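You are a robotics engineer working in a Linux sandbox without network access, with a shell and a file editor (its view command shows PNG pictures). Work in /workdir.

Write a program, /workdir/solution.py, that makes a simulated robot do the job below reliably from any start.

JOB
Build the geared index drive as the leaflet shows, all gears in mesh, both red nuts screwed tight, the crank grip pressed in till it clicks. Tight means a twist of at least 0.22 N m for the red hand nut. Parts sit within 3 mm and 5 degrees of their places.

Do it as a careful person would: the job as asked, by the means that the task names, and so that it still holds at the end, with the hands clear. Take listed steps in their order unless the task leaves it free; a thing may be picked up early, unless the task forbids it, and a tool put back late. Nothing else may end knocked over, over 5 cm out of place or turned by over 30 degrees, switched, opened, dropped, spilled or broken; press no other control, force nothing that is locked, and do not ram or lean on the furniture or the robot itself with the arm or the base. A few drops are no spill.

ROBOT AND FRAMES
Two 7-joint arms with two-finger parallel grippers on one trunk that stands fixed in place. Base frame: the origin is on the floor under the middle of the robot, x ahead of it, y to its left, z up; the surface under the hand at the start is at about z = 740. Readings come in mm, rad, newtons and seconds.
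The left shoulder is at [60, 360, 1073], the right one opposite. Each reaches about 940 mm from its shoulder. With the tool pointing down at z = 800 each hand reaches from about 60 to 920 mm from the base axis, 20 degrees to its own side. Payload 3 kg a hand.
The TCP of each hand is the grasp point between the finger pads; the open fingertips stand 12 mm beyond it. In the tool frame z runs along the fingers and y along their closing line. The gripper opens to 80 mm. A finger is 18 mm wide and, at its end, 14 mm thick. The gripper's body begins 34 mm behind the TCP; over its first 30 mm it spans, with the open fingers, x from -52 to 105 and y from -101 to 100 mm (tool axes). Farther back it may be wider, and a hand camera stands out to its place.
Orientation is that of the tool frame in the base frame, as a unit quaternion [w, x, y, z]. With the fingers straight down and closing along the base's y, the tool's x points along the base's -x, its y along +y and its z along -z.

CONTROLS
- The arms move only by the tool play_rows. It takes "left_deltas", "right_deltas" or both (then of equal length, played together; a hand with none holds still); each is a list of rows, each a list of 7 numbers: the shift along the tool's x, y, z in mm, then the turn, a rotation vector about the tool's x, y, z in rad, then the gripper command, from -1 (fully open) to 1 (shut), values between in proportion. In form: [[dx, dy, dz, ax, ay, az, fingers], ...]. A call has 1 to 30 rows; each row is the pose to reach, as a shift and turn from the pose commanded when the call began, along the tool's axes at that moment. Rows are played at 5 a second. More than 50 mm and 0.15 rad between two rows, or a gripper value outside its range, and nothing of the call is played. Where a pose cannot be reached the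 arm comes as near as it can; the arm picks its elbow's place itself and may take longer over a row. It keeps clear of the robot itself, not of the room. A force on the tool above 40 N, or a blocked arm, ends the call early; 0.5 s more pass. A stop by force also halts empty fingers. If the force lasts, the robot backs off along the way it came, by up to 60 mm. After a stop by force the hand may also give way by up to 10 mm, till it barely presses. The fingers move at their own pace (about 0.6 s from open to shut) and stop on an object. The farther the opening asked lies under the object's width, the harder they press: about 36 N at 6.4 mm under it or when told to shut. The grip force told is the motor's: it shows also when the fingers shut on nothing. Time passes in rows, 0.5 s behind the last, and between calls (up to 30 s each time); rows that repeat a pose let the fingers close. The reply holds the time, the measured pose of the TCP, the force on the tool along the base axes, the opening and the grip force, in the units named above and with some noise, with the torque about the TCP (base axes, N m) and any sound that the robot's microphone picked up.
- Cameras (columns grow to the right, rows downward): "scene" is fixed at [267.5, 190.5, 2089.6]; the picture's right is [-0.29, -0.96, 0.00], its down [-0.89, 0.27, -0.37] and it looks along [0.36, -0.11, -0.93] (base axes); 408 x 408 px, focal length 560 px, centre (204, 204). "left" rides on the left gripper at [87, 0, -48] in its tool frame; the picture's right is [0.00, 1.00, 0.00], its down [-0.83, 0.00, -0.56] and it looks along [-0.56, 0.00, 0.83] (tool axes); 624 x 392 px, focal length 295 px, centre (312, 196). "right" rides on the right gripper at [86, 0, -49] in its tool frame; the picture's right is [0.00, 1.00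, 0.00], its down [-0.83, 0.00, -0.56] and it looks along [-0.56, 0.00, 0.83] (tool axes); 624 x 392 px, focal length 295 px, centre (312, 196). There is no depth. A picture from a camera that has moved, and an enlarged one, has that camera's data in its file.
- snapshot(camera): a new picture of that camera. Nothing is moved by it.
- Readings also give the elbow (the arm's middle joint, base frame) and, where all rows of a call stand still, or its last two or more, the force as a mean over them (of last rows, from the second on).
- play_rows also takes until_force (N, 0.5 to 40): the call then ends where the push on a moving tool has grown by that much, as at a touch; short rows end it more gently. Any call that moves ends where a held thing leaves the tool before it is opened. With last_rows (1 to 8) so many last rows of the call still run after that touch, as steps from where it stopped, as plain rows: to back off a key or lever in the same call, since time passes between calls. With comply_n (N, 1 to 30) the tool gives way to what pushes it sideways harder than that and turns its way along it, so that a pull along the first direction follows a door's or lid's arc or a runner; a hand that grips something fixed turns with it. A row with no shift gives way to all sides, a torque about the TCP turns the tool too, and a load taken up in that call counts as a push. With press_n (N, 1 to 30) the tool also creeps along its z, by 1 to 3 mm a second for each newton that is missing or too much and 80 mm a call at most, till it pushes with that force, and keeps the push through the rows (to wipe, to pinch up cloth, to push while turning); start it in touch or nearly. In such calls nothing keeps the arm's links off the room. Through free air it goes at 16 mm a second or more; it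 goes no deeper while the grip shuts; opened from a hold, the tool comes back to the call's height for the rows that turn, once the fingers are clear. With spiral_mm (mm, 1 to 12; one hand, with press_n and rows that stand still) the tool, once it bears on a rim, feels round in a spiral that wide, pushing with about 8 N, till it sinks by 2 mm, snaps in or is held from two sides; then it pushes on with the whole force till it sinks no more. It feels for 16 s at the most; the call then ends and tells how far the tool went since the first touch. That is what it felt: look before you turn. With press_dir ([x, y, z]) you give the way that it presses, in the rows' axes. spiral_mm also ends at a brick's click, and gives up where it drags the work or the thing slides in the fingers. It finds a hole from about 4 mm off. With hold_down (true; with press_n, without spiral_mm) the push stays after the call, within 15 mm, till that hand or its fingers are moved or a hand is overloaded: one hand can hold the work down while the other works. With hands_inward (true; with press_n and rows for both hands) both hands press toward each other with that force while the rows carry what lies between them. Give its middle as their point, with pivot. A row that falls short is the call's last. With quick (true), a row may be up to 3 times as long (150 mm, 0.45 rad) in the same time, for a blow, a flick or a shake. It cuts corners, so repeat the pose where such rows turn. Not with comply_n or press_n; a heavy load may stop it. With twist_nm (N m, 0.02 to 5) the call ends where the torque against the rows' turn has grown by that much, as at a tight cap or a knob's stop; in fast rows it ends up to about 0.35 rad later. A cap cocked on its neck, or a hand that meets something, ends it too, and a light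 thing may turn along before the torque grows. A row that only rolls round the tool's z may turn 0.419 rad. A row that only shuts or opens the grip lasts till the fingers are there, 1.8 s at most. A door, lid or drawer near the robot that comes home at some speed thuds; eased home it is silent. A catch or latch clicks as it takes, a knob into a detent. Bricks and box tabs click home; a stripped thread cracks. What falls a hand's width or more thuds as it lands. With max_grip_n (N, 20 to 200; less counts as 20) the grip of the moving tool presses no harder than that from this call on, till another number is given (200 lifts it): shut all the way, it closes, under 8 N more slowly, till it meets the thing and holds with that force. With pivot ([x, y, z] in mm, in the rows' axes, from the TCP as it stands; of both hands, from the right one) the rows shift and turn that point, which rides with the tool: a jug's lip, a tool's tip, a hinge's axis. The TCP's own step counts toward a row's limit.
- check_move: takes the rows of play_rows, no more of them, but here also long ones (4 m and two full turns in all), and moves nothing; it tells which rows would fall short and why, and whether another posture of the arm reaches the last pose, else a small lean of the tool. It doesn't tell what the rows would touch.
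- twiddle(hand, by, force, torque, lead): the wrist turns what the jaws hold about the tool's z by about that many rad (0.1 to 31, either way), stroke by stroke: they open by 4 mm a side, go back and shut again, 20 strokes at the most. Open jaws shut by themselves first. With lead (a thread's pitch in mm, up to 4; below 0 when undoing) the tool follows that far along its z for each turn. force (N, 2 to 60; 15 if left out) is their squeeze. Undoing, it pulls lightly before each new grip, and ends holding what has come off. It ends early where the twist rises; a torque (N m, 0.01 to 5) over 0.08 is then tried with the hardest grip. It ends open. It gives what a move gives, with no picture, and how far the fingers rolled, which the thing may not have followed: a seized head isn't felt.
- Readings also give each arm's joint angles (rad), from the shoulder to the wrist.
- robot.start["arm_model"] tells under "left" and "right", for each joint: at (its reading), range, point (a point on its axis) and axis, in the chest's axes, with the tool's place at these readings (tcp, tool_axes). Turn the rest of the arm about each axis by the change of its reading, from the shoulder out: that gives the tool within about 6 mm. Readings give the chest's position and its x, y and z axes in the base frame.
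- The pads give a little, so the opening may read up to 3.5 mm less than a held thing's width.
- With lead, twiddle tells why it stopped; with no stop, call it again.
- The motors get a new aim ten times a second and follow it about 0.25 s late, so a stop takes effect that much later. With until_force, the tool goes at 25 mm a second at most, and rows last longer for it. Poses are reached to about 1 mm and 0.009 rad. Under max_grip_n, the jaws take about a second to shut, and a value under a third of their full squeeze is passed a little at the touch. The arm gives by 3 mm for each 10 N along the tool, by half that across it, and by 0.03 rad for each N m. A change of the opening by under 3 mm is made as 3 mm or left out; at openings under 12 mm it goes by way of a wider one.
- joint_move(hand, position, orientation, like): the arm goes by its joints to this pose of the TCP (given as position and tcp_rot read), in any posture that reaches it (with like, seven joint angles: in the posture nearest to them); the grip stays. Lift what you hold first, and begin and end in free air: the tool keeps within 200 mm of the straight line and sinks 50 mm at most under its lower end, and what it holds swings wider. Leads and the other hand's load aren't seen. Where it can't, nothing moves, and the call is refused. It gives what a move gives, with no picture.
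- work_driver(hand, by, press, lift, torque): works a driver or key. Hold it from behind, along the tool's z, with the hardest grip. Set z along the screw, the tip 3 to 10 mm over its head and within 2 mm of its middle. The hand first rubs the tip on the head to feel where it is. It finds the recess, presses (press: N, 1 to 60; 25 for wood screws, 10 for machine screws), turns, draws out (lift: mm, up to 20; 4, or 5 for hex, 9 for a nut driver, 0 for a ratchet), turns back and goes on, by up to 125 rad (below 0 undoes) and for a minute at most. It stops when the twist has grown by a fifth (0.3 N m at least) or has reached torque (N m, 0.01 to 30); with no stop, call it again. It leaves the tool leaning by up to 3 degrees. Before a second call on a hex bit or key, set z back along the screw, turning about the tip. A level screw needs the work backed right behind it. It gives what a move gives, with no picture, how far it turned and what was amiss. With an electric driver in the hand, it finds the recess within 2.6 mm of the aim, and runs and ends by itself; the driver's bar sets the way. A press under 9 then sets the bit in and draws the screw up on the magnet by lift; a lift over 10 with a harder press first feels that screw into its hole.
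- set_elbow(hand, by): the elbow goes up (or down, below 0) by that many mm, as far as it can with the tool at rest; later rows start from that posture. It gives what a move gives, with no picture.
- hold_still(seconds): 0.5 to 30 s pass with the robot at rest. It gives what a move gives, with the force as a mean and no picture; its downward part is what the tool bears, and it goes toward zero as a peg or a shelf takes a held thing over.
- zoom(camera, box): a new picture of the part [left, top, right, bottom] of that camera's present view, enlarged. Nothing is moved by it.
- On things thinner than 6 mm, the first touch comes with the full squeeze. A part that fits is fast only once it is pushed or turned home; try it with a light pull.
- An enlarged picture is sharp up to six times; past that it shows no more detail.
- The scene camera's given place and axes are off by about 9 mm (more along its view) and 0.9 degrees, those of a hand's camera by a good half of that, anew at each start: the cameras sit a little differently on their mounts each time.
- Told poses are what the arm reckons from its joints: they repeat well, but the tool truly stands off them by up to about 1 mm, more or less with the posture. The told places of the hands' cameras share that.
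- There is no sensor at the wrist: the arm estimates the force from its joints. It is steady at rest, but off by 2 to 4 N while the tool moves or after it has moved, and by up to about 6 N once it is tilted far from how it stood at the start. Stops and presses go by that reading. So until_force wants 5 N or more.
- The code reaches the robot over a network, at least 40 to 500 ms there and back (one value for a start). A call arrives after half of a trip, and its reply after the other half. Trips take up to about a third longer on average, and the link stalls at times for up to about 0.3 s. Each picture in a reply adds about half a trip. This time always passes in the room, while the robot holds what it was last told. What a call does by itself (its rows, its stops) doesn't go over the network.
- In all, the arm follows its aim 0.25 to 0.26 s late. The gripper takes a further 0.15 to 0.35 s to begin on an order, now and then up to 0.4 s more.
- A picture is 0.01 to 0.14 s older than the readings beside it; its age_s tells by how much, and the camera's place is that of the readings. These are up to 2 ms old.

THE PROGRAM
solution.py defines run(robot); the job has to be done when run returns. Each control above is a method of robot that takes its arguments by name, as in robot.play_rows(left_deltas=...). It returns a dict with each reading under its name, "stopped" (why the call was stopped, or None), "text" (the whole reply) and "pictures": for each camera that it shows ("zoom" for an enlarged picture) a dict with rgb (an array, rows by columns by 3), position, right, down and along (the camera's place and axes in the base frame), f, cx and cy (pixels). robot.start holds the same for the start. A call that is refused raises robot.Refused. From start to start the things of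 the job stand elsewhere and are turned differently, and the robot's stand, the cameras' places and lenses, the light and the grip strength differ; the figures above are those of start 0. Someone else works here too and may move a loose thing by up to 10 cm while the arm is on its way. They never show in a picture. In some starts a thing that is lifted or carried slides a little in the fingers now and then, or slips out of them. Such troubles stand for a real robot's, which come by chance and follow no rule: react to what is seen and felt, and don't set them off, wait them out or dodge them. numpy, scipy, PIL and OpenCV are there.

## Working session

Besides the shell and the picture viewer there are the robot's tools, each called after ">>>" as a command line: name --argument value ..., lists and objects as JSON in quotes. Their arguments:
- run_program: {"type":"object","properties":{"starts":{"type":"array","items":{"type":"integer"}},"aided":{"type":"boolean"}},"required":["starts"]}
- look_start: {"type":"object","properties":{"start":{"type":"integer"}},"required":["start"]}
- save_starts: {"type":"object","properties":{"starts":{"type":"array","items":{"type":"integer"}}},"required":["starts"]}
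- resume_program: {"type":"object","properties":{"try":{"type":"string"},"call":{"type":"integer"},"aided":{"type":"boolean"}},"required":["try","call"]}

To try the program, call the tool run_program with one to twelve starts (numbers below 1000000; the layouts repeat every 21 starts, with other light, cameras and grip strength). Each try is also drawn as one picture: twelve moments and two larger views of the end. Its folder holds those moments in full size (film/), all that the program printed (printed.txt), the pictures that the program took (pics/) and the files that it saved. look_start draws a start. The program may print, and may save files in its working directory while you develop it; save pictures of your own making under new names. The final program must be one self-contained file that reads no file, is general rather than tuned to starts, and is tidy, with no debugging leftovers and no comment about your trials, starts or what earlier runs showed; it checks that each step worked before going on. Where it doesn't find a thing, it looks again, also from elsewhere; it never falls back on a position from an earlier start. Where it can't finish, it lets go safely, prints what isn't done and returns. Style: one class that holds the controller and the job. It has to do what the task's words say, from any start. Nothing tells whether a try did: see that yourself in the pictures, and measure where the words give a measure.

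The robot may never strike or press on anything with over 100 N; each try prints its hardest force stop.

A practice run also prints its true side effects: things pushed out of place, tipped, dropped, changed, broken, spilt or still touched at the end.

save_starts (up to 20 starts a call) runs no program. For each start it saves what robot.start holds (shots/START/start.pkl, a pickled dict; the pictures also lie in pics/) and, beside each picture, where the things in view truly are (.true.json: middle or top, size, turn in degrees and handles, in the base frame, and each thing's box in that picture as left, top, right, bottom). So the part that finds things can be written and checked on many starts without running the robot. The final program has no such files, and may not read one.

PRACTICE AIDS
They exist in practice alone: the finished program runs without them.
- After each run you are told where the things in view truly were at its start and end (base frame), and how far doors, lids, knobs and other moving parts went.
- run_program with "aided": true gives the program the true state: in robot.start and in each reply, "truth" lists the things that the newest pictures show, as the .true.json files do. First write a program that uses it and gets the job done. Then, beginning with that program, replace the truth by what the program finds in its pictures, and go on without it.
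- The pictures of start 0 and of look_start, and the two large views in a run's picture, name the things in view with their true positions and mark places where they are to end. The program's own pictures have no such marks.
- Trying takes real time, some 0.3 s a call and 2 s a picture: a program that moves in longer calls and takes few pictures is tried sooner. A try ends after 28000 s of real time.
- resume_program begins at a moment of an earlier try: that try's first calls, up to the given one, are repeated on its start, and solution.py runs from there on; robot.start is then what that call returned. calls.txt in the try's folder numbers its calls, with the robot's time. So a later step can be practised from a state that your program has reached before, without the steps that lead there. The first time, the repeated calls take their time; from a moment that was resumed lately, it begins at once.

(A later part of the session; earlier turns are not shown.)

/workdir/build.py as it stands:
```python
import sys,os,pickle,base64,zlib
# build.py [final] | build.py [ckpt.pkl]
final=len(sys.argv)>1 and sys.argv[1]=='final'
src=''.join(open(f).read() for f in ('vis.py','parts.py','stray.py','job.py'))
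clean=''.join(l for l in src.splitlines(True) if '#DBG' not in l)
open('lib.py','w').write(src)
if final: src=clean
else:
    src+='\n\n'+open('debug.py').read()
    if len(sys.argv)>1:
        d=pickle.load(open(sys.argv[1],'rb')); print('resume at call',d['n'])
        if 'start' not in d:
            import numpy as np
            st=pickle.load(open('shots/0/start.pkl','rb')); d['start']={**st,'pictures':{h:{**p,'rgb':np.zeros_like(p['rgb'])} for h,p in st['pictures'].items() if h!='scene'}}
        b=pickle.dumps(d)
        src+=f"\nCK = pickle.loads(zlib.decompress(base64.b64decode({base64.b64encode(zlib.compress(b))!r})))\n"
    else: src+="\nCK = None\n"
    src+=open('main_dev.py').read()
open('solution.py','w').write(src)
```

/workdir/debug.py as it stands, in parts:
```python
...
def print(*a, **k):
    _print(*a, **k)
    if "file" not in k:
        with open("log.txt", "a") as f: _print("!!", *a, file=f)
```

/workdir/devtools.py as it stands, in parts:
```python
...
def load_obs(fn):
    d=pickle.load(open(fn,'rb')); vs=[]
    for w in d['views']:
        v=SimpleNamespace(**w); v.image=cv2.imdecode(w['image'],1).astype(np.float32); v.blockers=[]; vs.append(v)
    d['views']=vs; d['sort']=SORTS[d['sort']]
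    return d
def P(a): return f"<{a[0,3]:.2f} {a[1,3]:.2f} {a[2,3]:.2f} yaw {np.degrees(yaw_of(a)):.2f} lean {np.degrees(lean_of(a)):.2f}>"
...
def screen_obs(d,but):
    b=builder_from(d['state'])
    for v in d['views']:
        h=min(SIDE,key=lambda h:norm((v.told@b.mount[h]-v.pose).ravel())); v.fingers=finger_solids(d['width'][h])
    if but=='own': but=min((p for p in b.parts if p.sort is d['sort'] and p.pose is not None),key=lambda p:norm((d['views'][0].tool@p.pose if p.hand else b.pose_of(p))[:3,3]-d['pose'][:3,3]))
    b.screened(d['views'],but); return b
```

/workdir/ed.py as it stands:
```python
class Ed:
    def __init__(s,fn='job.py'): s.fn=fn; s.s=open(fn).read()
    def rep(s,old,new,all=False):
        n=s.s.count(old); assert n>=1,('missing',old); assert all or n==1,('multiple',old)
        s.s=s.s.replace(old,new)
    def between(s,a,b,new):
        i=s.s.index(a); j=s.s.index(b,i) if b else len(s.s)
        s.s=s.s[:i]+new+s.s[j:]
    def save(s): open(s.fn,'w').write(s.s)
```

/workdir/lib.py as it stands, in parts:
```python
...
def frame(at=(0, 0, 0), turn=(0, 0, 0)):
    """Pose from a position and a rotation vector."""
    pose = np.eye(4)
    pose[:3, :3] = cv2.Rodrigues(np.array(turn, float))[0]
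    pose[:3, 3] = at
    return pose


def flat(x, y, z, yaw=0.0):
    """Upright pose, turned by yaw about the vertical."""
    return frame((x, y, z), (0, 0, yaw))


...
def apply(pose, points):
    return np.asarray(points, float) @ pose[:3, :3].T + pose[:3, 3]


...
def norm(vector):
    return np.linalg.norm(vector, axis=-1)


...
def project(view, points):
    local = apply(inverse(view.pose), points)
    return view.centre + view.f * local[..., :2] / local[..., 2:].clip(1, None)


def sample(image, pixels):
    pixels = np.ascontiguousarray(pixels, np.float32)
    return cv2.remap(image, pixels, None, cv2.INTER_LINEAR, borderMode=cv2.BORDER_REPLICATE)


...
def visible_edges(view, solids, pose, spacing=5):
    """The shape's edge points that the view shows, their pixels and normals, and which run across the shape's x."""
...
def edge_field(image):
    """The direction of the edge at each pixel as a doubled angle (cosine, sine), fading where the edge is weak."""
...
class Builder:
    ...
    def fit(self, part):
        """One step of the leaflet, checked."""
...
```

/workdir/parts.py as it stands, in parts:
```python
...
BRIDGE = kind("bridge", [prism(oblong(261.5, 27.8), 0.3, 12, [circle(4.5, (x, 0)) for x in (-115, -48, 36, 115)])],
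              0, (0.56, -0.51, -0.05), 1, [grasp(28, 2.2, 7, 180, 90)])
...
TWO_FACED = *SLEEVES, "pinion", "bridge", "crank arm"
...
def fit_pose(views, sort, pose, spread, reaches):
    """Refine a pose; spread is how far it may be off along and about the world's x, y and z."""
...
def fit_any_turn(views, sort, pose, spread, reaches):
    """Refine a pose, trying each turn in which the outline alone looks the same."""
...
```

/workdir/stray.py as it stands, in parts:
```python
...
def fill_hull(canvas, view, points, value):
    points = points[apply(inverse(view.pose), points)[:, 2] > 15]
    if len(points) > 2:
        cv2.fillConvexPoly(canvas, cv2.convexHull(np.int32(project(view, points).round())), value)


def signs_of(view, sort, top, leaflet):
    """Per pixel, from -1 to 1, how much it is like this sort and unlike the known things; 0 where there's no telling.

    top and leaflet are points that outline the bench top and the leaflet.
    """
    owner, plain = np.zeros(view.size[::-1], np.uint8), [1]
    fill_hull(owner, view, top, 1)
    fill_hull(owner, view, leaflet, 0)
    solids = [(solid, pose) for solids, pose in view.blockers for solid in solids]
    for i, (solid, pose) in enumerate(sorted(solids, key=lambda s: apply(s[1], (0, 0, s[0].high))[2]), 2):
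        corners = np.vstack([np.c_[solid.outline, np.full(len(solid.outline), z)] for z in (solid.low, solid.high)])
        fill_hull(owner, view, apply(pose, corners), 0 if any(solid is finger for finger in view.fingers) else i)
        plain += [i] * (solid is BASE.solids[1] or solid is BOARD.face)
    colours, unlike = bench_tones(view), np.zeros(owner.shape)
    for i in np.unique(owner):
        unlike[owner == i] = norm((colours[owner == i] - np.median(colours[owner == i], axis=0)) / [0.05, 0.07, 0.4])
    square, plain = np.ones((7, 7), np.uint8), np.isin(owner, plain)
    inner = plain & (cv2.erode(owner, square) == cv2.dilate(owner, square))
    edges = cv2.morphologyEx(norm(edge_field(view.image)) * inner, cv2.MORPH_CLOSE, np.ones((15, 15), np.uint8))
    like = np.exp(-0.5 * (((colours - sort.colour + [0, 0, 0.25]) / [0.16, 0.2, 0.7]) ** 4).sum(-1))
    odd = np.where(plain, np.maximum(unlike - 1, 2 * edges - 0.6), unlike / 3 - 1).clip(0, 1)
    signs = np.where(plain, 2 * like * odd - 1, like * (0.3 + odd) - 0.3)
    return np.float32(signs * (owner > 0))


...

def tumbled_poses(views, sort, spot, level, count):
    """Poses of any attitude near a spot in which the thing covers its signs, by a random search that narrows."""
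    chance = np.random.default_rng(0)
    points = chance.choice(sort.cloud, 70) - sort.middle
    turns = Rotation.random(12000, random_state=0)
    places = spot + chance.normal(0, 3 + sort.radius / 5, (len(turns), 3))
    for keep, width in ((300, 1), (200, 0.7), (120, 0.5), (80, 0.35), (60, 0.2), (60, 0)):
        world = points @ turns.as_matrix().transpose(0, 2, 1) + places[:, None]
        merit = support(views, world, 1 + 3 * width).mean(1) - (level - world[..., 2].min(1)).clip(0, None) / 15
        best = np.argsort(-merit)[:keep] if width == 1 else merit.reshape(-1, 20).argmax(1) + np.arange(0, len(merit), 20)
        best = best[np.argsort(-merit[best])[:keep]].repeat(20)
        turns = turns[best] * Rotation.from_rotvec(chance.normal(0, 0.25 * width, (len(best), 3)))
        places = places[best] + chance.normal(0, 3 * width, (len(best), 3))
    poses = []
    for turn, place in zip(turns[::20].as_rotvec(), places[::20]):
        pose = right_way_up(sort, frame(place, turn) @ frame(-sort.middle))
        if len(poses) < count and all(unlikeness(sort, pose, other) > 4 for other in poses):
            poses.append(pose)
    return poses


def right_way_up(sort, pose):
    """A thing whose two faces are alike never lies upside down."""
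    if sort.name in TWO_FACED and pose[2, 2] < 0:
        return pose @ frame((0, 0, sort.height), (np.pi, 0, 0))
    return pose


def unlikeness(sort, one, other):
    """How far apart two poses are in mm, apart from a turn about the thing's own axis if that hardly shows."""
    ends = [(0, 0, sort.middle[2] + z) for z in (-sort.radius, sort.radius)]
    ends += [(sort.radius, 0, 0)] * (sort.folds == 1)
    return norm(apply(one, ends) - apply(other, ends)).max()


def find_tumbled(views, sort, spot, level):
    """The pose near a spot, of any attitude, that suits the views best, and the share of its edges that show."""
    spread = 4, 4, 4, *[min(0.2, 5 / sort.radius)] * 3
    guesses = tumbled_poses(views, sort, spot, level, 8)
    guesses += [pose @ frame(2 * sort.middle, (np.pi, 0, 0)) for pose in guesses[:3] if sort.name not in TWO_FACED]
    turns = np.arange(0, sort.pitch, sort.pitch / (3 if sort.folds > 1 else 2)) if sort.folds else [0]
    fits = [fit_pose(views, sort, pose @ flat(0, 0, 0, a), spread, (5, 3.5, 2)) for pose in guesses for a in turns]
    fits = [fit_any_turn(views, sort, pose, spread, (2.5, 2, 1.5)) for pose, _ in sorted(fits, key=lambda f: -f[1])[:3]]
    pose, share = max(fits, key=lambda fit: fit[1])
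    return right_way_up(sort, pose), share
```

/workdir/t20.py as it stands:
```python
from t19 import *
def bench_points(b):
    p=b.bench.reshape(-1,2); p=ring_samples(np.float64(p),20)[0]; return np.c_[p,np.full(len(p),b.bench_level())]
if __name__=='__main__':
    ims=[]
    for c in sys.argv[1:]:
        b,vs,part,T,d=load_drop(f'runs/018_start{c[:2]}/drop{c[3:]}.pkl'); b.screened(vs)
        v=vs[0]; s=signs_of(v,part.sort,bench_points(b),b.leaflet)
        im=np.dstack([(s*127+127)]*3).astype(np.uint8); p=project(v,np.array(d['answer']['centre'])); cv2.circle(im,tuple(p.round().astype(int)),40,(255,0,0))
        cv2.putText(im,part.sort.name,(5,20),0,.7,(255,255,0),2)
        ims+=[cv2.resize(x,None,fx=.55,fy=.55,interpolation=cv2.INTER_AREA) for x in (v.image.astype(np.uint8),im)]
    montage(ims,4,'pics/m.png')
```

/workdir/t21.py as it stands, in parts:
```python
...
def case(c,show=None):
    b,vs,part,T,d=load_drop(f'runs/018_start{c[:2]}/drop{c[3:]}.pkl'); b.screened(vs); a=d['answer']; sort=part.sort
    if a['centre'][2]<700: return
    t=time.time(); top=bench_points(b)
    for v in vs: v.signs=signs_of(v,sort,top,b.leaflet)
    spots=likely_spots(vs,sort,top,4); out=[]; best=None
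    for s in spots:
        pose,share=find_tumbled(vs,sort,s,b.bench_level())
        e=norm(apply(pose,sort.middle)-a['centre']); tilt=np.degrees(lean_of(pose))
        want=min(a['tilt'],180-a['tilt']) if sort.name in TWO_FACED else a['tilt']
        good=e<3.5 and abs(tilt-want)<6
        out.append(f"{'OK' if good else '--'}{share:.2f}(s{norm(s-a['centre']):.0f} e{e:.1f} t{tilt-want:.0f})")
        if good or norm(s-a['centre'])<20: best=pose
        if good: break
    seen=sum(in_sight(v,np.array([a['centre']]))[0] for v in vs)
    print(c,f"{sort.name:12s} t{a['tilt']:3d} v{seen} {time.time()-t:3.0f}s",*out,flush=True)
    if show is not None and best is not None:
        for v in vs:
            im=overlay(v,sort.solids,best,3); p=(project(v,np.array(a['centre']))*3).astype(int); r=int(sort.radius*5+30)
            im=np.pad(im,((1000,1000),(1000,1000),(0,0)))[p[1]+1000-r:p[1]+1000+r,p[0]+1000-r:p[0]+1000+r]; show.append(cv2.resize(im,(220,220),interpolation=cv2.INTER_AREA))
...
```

```bash
cd /workdir && ls runs/017_start30 | head -5; ls runs/017_start30/o043*; cat > t22.py <<'E'
from devtools import *
d=load_obs('runs/017_start30/o043.pkl'); b=screen_obs(d,'own'); vs=d['views']
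p0=b.parts[9].pose; print(P(p0))
for flip in (0,np.pi):
  for zs in (0.3,0.8):
    p,s=fit_pose(vs,BRIDGE,d['pose']@flat(0,0,0,flip),(3,3,zs,0,0,.05),(5,3,1.5,.8,.6)); print(flip,zs,P(p),s)
    p,s=fit_pose(vs,BRIDGE,d['pose']@flat(0,0,0,flip),(3,3,zs,0,0,.05),(.8,.6)); print('   ',P(p),s)
E
python3 t22.py; cp runs/017_start30/o043*.jpg pics/m.jpg
```

```text
calls.txt
ck00.pkl
ck01.pkl
ck02.pkl
ck03.pkl
runs/017_start30/o043.pkl
runs/017_start30/o043_relocate_bridge.jpg
<863.17 96.45 740.10 yaw -82.96 lean 0.00>
0 0.3 <864.50 96.48 738.81 yaw 97.10 lean 0.00> 0.7359116949953874
    <864.50 96.48 738.80 yaw 97.10 lean 0.00> 0.7359151554139345
0 0.8 <864.26 96.62 738.31 yaw 97.13 lean 0.00> 0.7374439035490408
    <864.26 96.62 738.32 yaw 97.13 lean 0.00> 0.7374482751314908
3.141592653589793 0.3 <864.45 96.53 738.71 yaw -82.89 lean 0.00> 0.7778618928987093
    <864.45 96.52 738.71 yaw -82.89 lean 0.00> 0.7778618928987093
3.141592653589793 0.8 <864.18 96.68 738.18 yaw -82.87 lean 0.00> 0.8792277717715574
    <864.19 96.67 738.19 yaw -82.87 lean 0.00> 0.9309905861941791
```

View /workdir/pics/m.jpg

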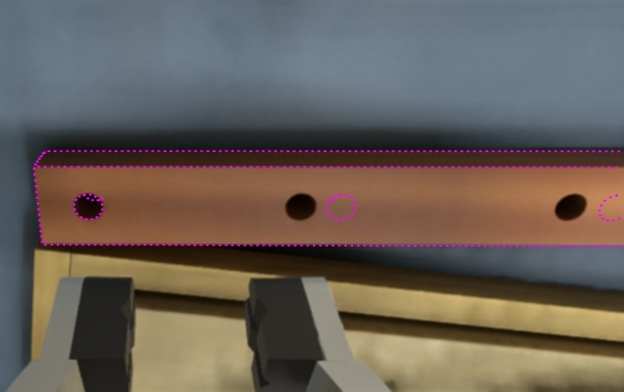

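```bash
cd /workdir
cp stray.py stray_v1.py
python3 - <<'E'
from ed import Ed
e=Ed('stray.py')
e.between('def tumbled_poses','def right_way_up','''def patch_of(view, spot, radius, cell):
    """The part of a view round a spot at cell mm a pixel, with edge directions and signs as its layers."""
    scale = cell * norm(spot - view.pose[:3, 3]) ** -1 * view.f
    half = int(1.25 * radius / cell)
    steps = np.arange(-half, half + 1) * scale
    middle = project(view, spot)
    pixels = np.dstack(np.meshgrid(middle[0] + steps, middle[1] + steps))
    inside = np.all((pixels > 1) & (pixels < view.size - 2), axis=-1)
    image, signs = (sample(cv2.GaussianBlur(layer, (0, 0), 0.4 * scale), pixels) for layer in (view.image, view.signs))
    layers = cv2.GaussianBlur(np.float32(np.dstack([edge_field(image), signs]) * inside[..., None]), (0, 0), 1.0)
    return SimpleNamespace(pose=view.pose, f=view.f / scale, centre=(view.centre - middle) / scale + half,
                           size=np.array([2 * half + 1] * 2), blockers=[], layers=layers, cell=cell)


def match(patch, sort, pose, shifts):
    """How well the thing's edges and silhouette suit the patch, for each shift of the pose."""
    _, pixels, normals, _ = visible_edges(patch, sort.solids, pose, 1.5)
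    if len(pixels) < 8:
        return np.zeros(len(shifts))
    pattern, cover = np.zeros(patch.layers.shape, np.float32), np.zeros(patch.size, np.uint8)
    for solid in sort.solids:
        fill_hull(cover, patch, apply(pose, corners_of(solid)), 1)
    columns, rows = np.rint(pixels).astype(int).T
    doubled = (normals @ [1, 1j]) ** 2 / (len(pixels) + 10)
    np.add.at(pattern, (rows, columns), np.c_[doubled.real, doubled.imag, np.zeros(len(pixels))])
    pattern[..., 2] = cover * REGION * patch.cell ** 2 / (sort.radius * (sort.radius + 1.5 * sort.height))
    left, top, width, height = cv2.boundingRect(np.uint8(pattern.any(2)))
    scores = np.pad(cv2.matchTemplate(patch.layers, pattern[top:top + height, left:left + width], cv2.TM_CCORR), 1)
    middle = apply(pose, sort.middle)
    moved = project(patch, middle + shifts) - project(patch, middle) + [left + 1, top + 1]
    return sample(scores, moved[None])[0]


REGION = 0.4


def tumbled_poses(views, sort, spot, level, count):
    """Poses of any attitude near a spot that suit the views, by a random search that narrows."""
    chance, extent = np.random.default_rng(0), np.hypot(sort.radius, sort.height / 2)
    turns = Rotation.random(4000, random_state=0)
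    turns = turns[np.abs(turns.as_matrix()[:, 2, 2]) > 0.9 * (sort.radius > 40)][:400]
    found = [(0, frame(spot, turn) @ frame(-sort.middle)) for turn in turns.as_rotvec()]
    for keep, copies, width, cell in ((400, 1, 10 + extent / 2, 2.0), (40, 6, 6, 1.4), (20, 6, 3, 1.0)):
        patches = [patch_of(view, spot, 2 * extent + 15, cell) for view in views]
        steps = np.arange(-width, width + 0.1, max(cell, width / 8))
        shifts = np.array(list(product(steps, repeat=3)))
        seeds, found = distinct(sort, found, keep, 2 * cell * (copies > 1)), []
        for pose, copy in product(seeds, range(copies)):
            pose = pose @ frame(sort.middle, chance.normal(0, 2 * cell / extent * (copy > 0), 3)) @ frame(-sort.middle)
            sunk = level - apply(pose, sort.cloud)[:, 2].min() - shifts[:, 2]
            merit = sum(match(patch, sort, pose, shifts) for patch in patches) / len(views) - (sunk - 3).clip(0, None) / 30
            found.append((merit.max(), frame(shifts[merit.argmax()]) @ pose))
    return distinct(sort, found, count, 3)


def distinct(sort, found, count, apart):
    """The best poses of (merit, pose) pairs that differ from each other by so many mm."""
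    poses = []
    for _, pose in sorted(found, key=lambda f: -f[0]):
        pose = right_way_up(sort, pose)
        if len(poses) < count and (not apart or all(unlikeness(sort, pose, other) > apart for other in poses)):
            poses.append(pose)
    return poses


''')
e.rep('''        corners = np.vstack([np.c_[solid.outline, np.full(len(solid.outline), z)] for z in (solid.low, solid.high)])
        fill_hull(owner, view, apply(pose, corners),''','''        fill_hull(owner, view, apply(pose, corners_of(solid)),''')
e.rep('def signs_of','''def corners_of(solid):
    return np.vstack([np.c_[solid.outline, np.full(len(solid.outline), z)] for z in (solid.low, solid.high)])


def signs_of''')
e.between('def find_tumbled',None,'''def find_tumbled(views, sort, spot, level):
    """The pose near a spot, of any attitude, that suits the views best, and the share of its edges that show."""
    spread = 4, 4, 4, *[min(0.2, 5 / sort.radius)] * 3
    fits = [fit_pose(views, sort, pose, spread, (3, 2, 1.5)) for pose in tumbled_poses(views, sort, spot, level, 8)]
    fits = [fit_any_turn(views, sort, pose, spread, (2, 1.5, 1)) for pose, _ in sorted(fits, key=lambda f: -f[1])[:3]]
    pose, share = max(fits, key=lambda fit: fit[1])
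    return right_way_up(sort, pose), share
''')
e.save()
E
python3 build.py; sed -i 's/spots=likely_spots(vs,sort,top,4)/spots=[s for s in likely_spots(vs,sort,top,4) if norm(s-a["centre"])<50][:1]/' t21.py
(timeout 550 python3 t21.py 42 43 > o1.txt 2>&1 &  timeout 550 python3 t21.py 44 45 > o2.txt 2>&1; wait); cat o1.txt o2.txt
```

```text
42/00 blue spacer  t  0 v3   6s OK0.77(s3 e0.9 t1)
42/01 pillar       t 90 v3   7s OK0.71(s12 e0.8 t-1)
42/02 index gear   t  0 v3  23s OK0.91(s35 e0.7 t0)
42/03 nut          t 41 v3   7s OK0.70(s9 e0.6 t1)
42/04 pillar       t 90 v3   7s OK0.75(s13 e0.5 t-0)
42/05 pinion       t  0 v3   8s OK0.83(s9 e0.6 t1)
42/06 crank grip   t 91 v3   8s OK0.92(s4 e1.9 t-3)
42/07 white spacer t  0 v3   5s OK0.74(s7 e0.5 t1)
42/08 nut          t180 v3   7s OK0.87(s5 e1.2 t-1)
42/09 white spacer t180 v3   5s OK0.79(s6 e0.5 t3)
42/11 crank arm    t  0 v3   9s OK0.90(s21 e0.6 t1)
42/12 middle gear  t  1 v3  15s --0.85(s29 e11.5 t178)
43/00 white spacer t  0 v3   5s OK0.73(s6 e0.4 t2)
43/01 pinion       t 19 v3   8s OK0.82(s20 e0.7 t0)
43/02 crank arm    t  0 v3   9s OK0.94(s10 e0.7 t1)
43/03 white spacer t 90 v3   5s OK0.76(s6 e0.9 t-2)
43/04 index gear   t  0 v3  23s OK0.94(s35 e0.9 t0)
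43/05 crank grip   t 91 v3   8s OK0.86(s8 e1.5 t-2)
43/06 blue spacer  t  0 v3   6s OK0.81(s5 e0.4 t1)
43/07 pillar       t  0 v3   7s OK0.86(s29 e0.7 t0)
43/08 crank gear   t125 v3  11s OK0.85(s11 e0.6 t0)
43/09 pillar       t  0 v3   7s OK0.86(s36 e1.1 t0)
44/00 white spacer t  0 v3   5s OK0.83(s3 e1.7 t2)
44/01 crank arm    t 24 v3  10s OK0.92(s12 e1.3 t-0)
44/02 nut          t180 v3   8s OK0.80(s4 e0.7 t-1)
44/03 blue spacer  t 90 v3   6s OK0.92(s7 e0.9 t-1)
44/04 pillar       t 90 v3   8s OK0.85(s9 e1.6 t-0)
44/05 nut          t  0 v3   8s OK0.68(s6 e0.8 t3)
44/06 white spacer t  0 v3   5s OK0.88(s8 e0.9 t1)
44/07 pillar       t  0 v3   7s OK0.98(s21 e1.7 t0)
44/08 middle gear  t  0 v3  15s OK0.92(s30 e1.1 t0)
44/09 index gear   t 12 v3  22s OK0.86(s36 e1.2 t-0)
44/10 pinion       t  0 v3   8s OK0.88(s21 e1.5 t0)
44/11 crank grip   t 91 v3   8s OK0.95(s13 e1.2 t1)
45/00 white spacer t  0 v3   5s OK0.79(s4 e0.3 t1)
45/02 middle gear  t180 v2  15s --0.64(s29 e3.6 t-3)
45/03 pillar       t 90 v3   7s OK0.70(s6 e0.7 t-1)
45/04 nut          t180 v2   8s OK0.90(s6 e1.6 t-1)
45/05 crank arm    t  0 v3   9s OK0.96(s13 e1.1 t0)
45/06 pinion       t180 v3   8s OK0.88(s20 e0.6 t0)
45/07 nut          t155 v3   7s OK0.83(s7 e1.2 t1)
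45/08 white spacer t180 v3   5s OK0.78(s3 e1.4 t3)
45/09 crank gear   t125 v2  10s OK0.79(s10 e0.9 t0)
45/10 pillar       t 90 v3   7s OK0.74(s9 e1.6 t-1)
45/11 crank grip   t 91 v3   8s OK0.89(s15 e1.1 t-1)
```

```bash
cd /workdir && python3 - <<'E'
from ed import Ed
e=Ed('stray.py')
e.rep('''    pose, share = max(fits, key=lambda fit: fit[1])
    return right_way_up(sort, pose), share
''','''    pose, share = max(fits, key=lambda fit: fit[1])
    if sort.name not in TWO_FACED:
        other = fit_any_turn(views, sort, flipped(sort, pose), spread, (2, 1.5, 1))
        pose, share = other if other[1] > share else (pose, share)
    return right_way_up(sort, pose), share
''')
e.between('def right_way_up','def unlikeness','''def flipped(sort, pose):
    """The thing turned over, with its main body staying where it is."""
    return pose @ frame((0, 0, sort.face.low + sort.face.high), (np.pi, 0, 0))


def right_way_up(sort, pose):
    """A thing whose two faces are alike never lies upside down."""
    return flipped(sort, pose) if sort.name in TWO_FACED and pose[2, 2] < 0 else pose


''')
e.save()
E
python3 build.py; 
(timeout 550 python3 t21.py 46 47 > o1.txt 2>&1 &  (timeout 550 python3 t21.py 48 49; python3 t21.py 42/12 45/02) > o2.txt 2>&1; wait); cat o1.txt o2.txt | cut -c1-70 | paste - - 
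```

```text
46/00 white spacer t180 v3   5s OK0.84(s7 e0.3 t0)	46/01 nut          t180 v3   7s OK0.86(s7 e0.7 t-1)
46/02 pinion       t  0 v3   7s OK0.89(s8 e0.9 t0)	46/03 crank arm    t  0 v3   9s OK0.90(s10 e0.9 t1)
46/04 white spacer t  0 v3   5s OK0.81(s7 e0.2 t4)	46/05 index gear   t 11 v3  21s OK0.93(s36 e1.1 t0)
46/06 pillar       t 90 v3   7s OK0.80(s6 e0.7 t-0)	46/07 crank gear   t  0 v3  10s OK0.86(s10 e0.8 t1)
46/08 pillar       t 90 v3   7s OK0.80(s4 e0.4 t-0)	46/09 crank grip   t 91 v3   8s OK0.95(s5 e0.9 t1)
46/10 middle gear  t  0 v3  15s --0.90(s39 e11.8 t180)	47/00 middle gear  t  0 v3  14s --0.85(s29 e12.3 t180)
47/01 pillar       t 90 v3   7s OK0.81(s10 e1.8 t-1)	47/02 crank arm    t  0 v3   9s OK0.91(s9 e1.7 t1)
47/03 nut          t180 v3   7s OK0.71(s4 e0.9 t-1)	47/04 crank grip   t 91 v3   7s OK0.78(s10 e1.7 t-1)
47/05 pinion       t180 v3   7s OK0.81(s20 e1.5 t0)	47/06 white spacer t180 v3   5s OK0.72(s3 e1.4 t3)
47/07 nut          t 90 v3   7s OK0.77(s5 e1.2 t-3)	47/08 crank gear   t  0 v3  10s OK0.80(s11 e2.0 t0)
47/09 white spacer t  0 v3   5s OK0.78(s7 e1.1 t1)	47/10 pillar       t 90 v3   6s --0.71(s9 e37.0 t-2)
47/11 blue spacer  t  0 v3   5s OK0.86(s8 e0.9 t1)	48/00 index gear   t170 v3  22s OK0.93(s28 e0.7 t0)
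48/01 crank gear   t125 v3  11s OK0.88(s15 e1.9 t0)	48/02 blue spacer  t 90 v2   5s OK0.87(s15 e3.1 t-0)
48/03 crank arm    t 13 v3   8s OK0.87(s7 e1.8 t-0)	48/04 crank grip   t 94 v3   7s OK0.92(s7 e1.8 t-1)
48/05 white spacer t140 v3   5s OK0.77(s1 e1.3 t2)	48/06 white spacer t 90 v3   5s OK0.81(s4 e0.5 t-1)
48/07 pillar       t 90 v3   6s OK0.68(s9 e1.1 t-0)	48/08 pillar       t  0 v3   7s --0.66(s43 e35.7 t89)
48/09 pinion       t  0 v3   7s --0.58(s9 e43.8 t46)	49/00 nut          t 36 v3   8s OK0.84(s9 e2.0 t0)
49/01 crank arm    t  0 v3   9s OK0.91(s8 e1.2 t1)	49/02 middle gear  t180 v3  14s OK0.93(s18 e0.8 t-0)
49/03 crank grip   t 91 v3   7s OK0.95(s5 e0.8 t-2)	49/04 pillar       t 90 v3   7s OK0.79(s11 e1.2 t-1)
49/05 white spacer t  0 v3   5s OK0.88(s8 e0.9 t2)	49/06 pinion       t  0 v3   7s OK0.90(s6 e0.8 t0)
49/07 index gear   t180 v3  21s OK0.92(s26 e1.9 t-0)	49/08 crank gear   t  0 v3  10s OK0.82(s14 e0.6 t0)
49/09 pillar       t  0 v3   7s OK0.97(s21 e1.5 t0)	49/10 blue spacer  t  0 v3   5s OK0.93(s3 e0.9 t1)
49/11 white spacer t 23 v3   5s OK0.93(s1 e0.8 t-1)	42/12 middle gear  t  1 v3  14s --0.85(s29 e11.5 t178)
45/02 middle gear  t180 v2  15s --0.64(s29 e3.6 t-3)	Traceback (most recent call last):
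  File "/workdir/t21.py", line 32, in <module>	    montage(ims,6,'pics/m.png')
    ~~~~~~~^^^^^^^^^^^^^^^^^^^^	  File "/workdir/devtools.py", line 13, in montage
    w=max(m.shape[1] for m in ims);h=max(m.shape[0] for m in ims)	ValueError: max() iterable argument is empty
```

```bash
cd /workdir && sed -i 's/if good or norm(s-a\[.centre.\])<20: best=pose/best=pose/' t21.py && python3 t21.py 42/12 46/10 47/10 48/08 48/09 45/02
```

```text
42/12 middle gear  t  1 v3  15s --0.85(s29 e11.5 t178)
46/10 middle gear  t  0 v3  15s --0.90(s39 e11.8 t180)
47/10 pillar       t 90 v3   7s --0.71(s9 e37.0 t-2)
48/08 pillar       t  0 v3   7s --0.66(s43 e35.7 t89)
48/09 pinion       t  0 v3   8s --0.58(s9 e43.8 t46)
45/02 middle gear  t180 v2  16s --0.64(s29 e3.6 t-3)
```

View /workdir/pics/m.png

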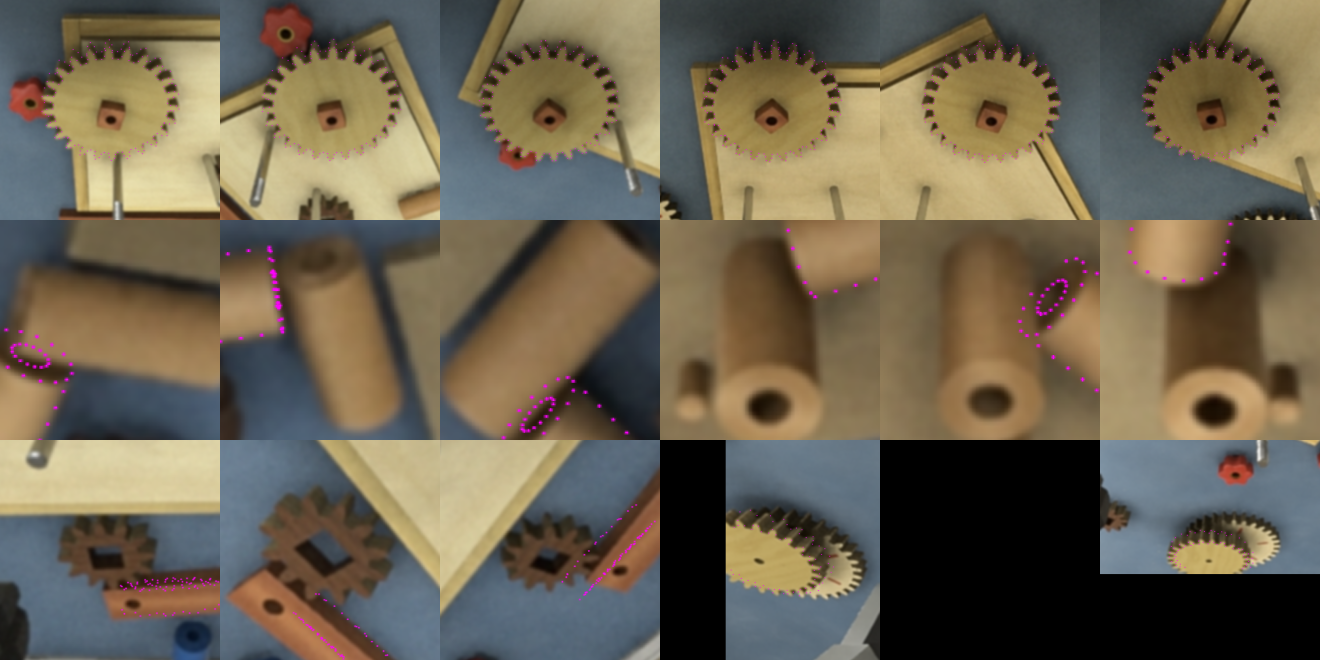

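```bash
cd /workdir && cat main_drop.py | head -50; cat t17.py | head -40
```

```text
def pack(w): return dict(image=cv2.imencode('.png', w.image.clip(0,255).round().astype(np.uint8))[1], told=w.told, pose=w.pose, f=w.f, centre=w.centre, size=w.size, tool=w.tool)
NAMES={'short white spacer':'white spacer','tall blue spacer':'blue spacer','walnut pinion':'pinion','marked index gear':'index gear','beech pillar':'pillar','cherry bridge':'bridge','red hand nut':'nut','drive base':'base'}
def run(robot):
    b = begin(robot)
    seed = int(abs(robot.start["left_position"][0] * 10 + robot.start["right_position"][1] * 1000))
    rng = np.random.default_rng(seed)
    try:
        b.survey()
        b.park("right")
        at = np.array([rng.uniform(560, 800), rng.uniform(0, 400), 770])
        b.travel("left", tool_pose(at + [0, 0, 130], 0))
        bearing = b.roll("left", b.tool("left"))[1]
        for tilt in (-65, -50, -30, 35, 50, 65):
            res = []
            for off in range(-180, 180, 30):
                goal = tool_pose(at, bearing + np.radians(off), np.radians(tilt))
                back = inverse(b.tool("left"))
                ps = b.between("left", b.tool("left"), goal, 40)[::-2][::-1][-30:]
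                r = robot.check_move(left_deltas=[[*map(float, (back @ p)[:3, 3]), *map(float, turn_of(back @ p)), -1] for p in ps])
                ok = "every row is in reach" in r["text"]
                res.append(("ok" if ok else "NO") + ("+" if b.reaches("left", goal) else "-"))
                if not ok and b.reaches("left", goal): b.log("   why", tilt, off, r["text"][:260].replace("\n", " "))
            b.log("MAP", at.round(), tilt, " ".join(res))
        order = [p for p in b.parts if p.sort is not BRIDGE]
        order = [order[i] for i in rng.permutation(len(order))]
        k = 0
        for part in order:
            try:
                options = b.pickups(part, part.pose)
                if not options: continue
                o = options[0]
                b.pick(part, o)
                hand = o.hand
                pin = apply(b.base, (*part.pin[:2], 0))
                here = b.pose_of(part)[:3, 3]
                for _ in range(50):
                    t = rng.uniform(0, 1) ** 1.3
                    xy = here[:2] + t * (pin[:2] - here[:2]) + rng.normal(0, 20, 2)
                    tilt = rng.uniform(-20, 45) if part.sort.radius < 40 else 0
                    tool = tool_pose((*xy, 760), heading(b.tool(hand)), np.radians(tilt))
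                    cloud = b.obstacles()
                    while b.gap(hand, tool, cloud) < 16: tool = raised(tool, 10)
                    tool = raised(tool, rng.uniform(0, 60))
                    if b.reaches(hand, tool, 20): break
                b.travel(hand, tool)
                b.lose(part); b.set_jaws(hand, 80)
                b.call("hold_still", seconds=2)
                spot = np.r_[part.last_seen[:2], 760]
                b.rise(hand, max(0, 930 - b.tool(hand)[2, 3]))
                hand = "left" if spot[1] > b.base[1, 3] - 130 else "right"
from devtools import *
import sys,re,time
NAMES={'short white spacer':'white spacer','tall blue spacer':'blue spacer','walnut pinion':'pinion','marked index gear':'index gear','beech pillar':'pillar','cherry bridge':'bridge','red hand nut':'nut','drive base':'base'}
def truth(fn,line=-1):
    T={}
    for l in open(fn):
        cur={}
        for m in re.finditer(r'([a-z ]+) \[([-\d.]+), ([-\d.]+), ([-\d.]+)\] y(-?\d+) t(\d+)',l.split(' ',1)[1]):
            cur.setdefault(NAMES.get(m[1].strip(),m[1].strip()),[]).append([float(v) for v in m.groups()[1:]])
        for k,v in cur.items():
            if len(v)>=len(T.get(k,[])): T[k]=v
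    return T
def load_survey(s):
    d=pickle.load(open(f'runs/016_start{s}/survey.pkl','rb')); vs=[]
    for w in d['views']:
        v=SimpleNamespace(**w); v.image=cv2.imdecode(w['image'],1).astype(np.float32); v.blockers=[]; v.fingers=finger_solids(80); vs.append(v)
    b=builder_from(d['state']); return b,vs,truth(f'runs/016_start{s}/truth.txt')
if __name__=='__main__':
  for s in map(int,sys.argv[1:]):
    b,vs,T=load_survey(s)
    for p in b.parts+[b.board]: p.pose=None
    b.bench=None; b.leaflet=np.zeros((0,3))
    spots={}
    b.note=lambda *a,**k: spots.__setitem__(a[1],a[2]) if a[0]=='spot' else None
    t=time.time(); b.spot_all(vs); b.map_bench(vs); t=time.time()-t
    out=[]
    for p in b.parts+[b.board]:
        n=p.sort.name
        if p.pose is None: out.append(f'{n}:MISSING'); continue
        e=min(norm(p.pose[:2,3]-np.array(q[:2])) for q in T[n])
        m=[mm for mm,at in spots[n] if norm(at[:2]-p.pose[:2,3])<2]
        false=[mm for mm,at in spots[n] if min(norm(at[:2]-np.array(q[:2])) for q in T[n])>10]
        out.append(f"{n[:7]}:{e:.1f}/{max(m,default=0):.2f}"+(f"(F{max(false):.2f})" if false else '')+('!!!' if e>4 else ''))
    print(s,len(vs),f'{t:.0f}s',' '.join(out),flush=True)
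```

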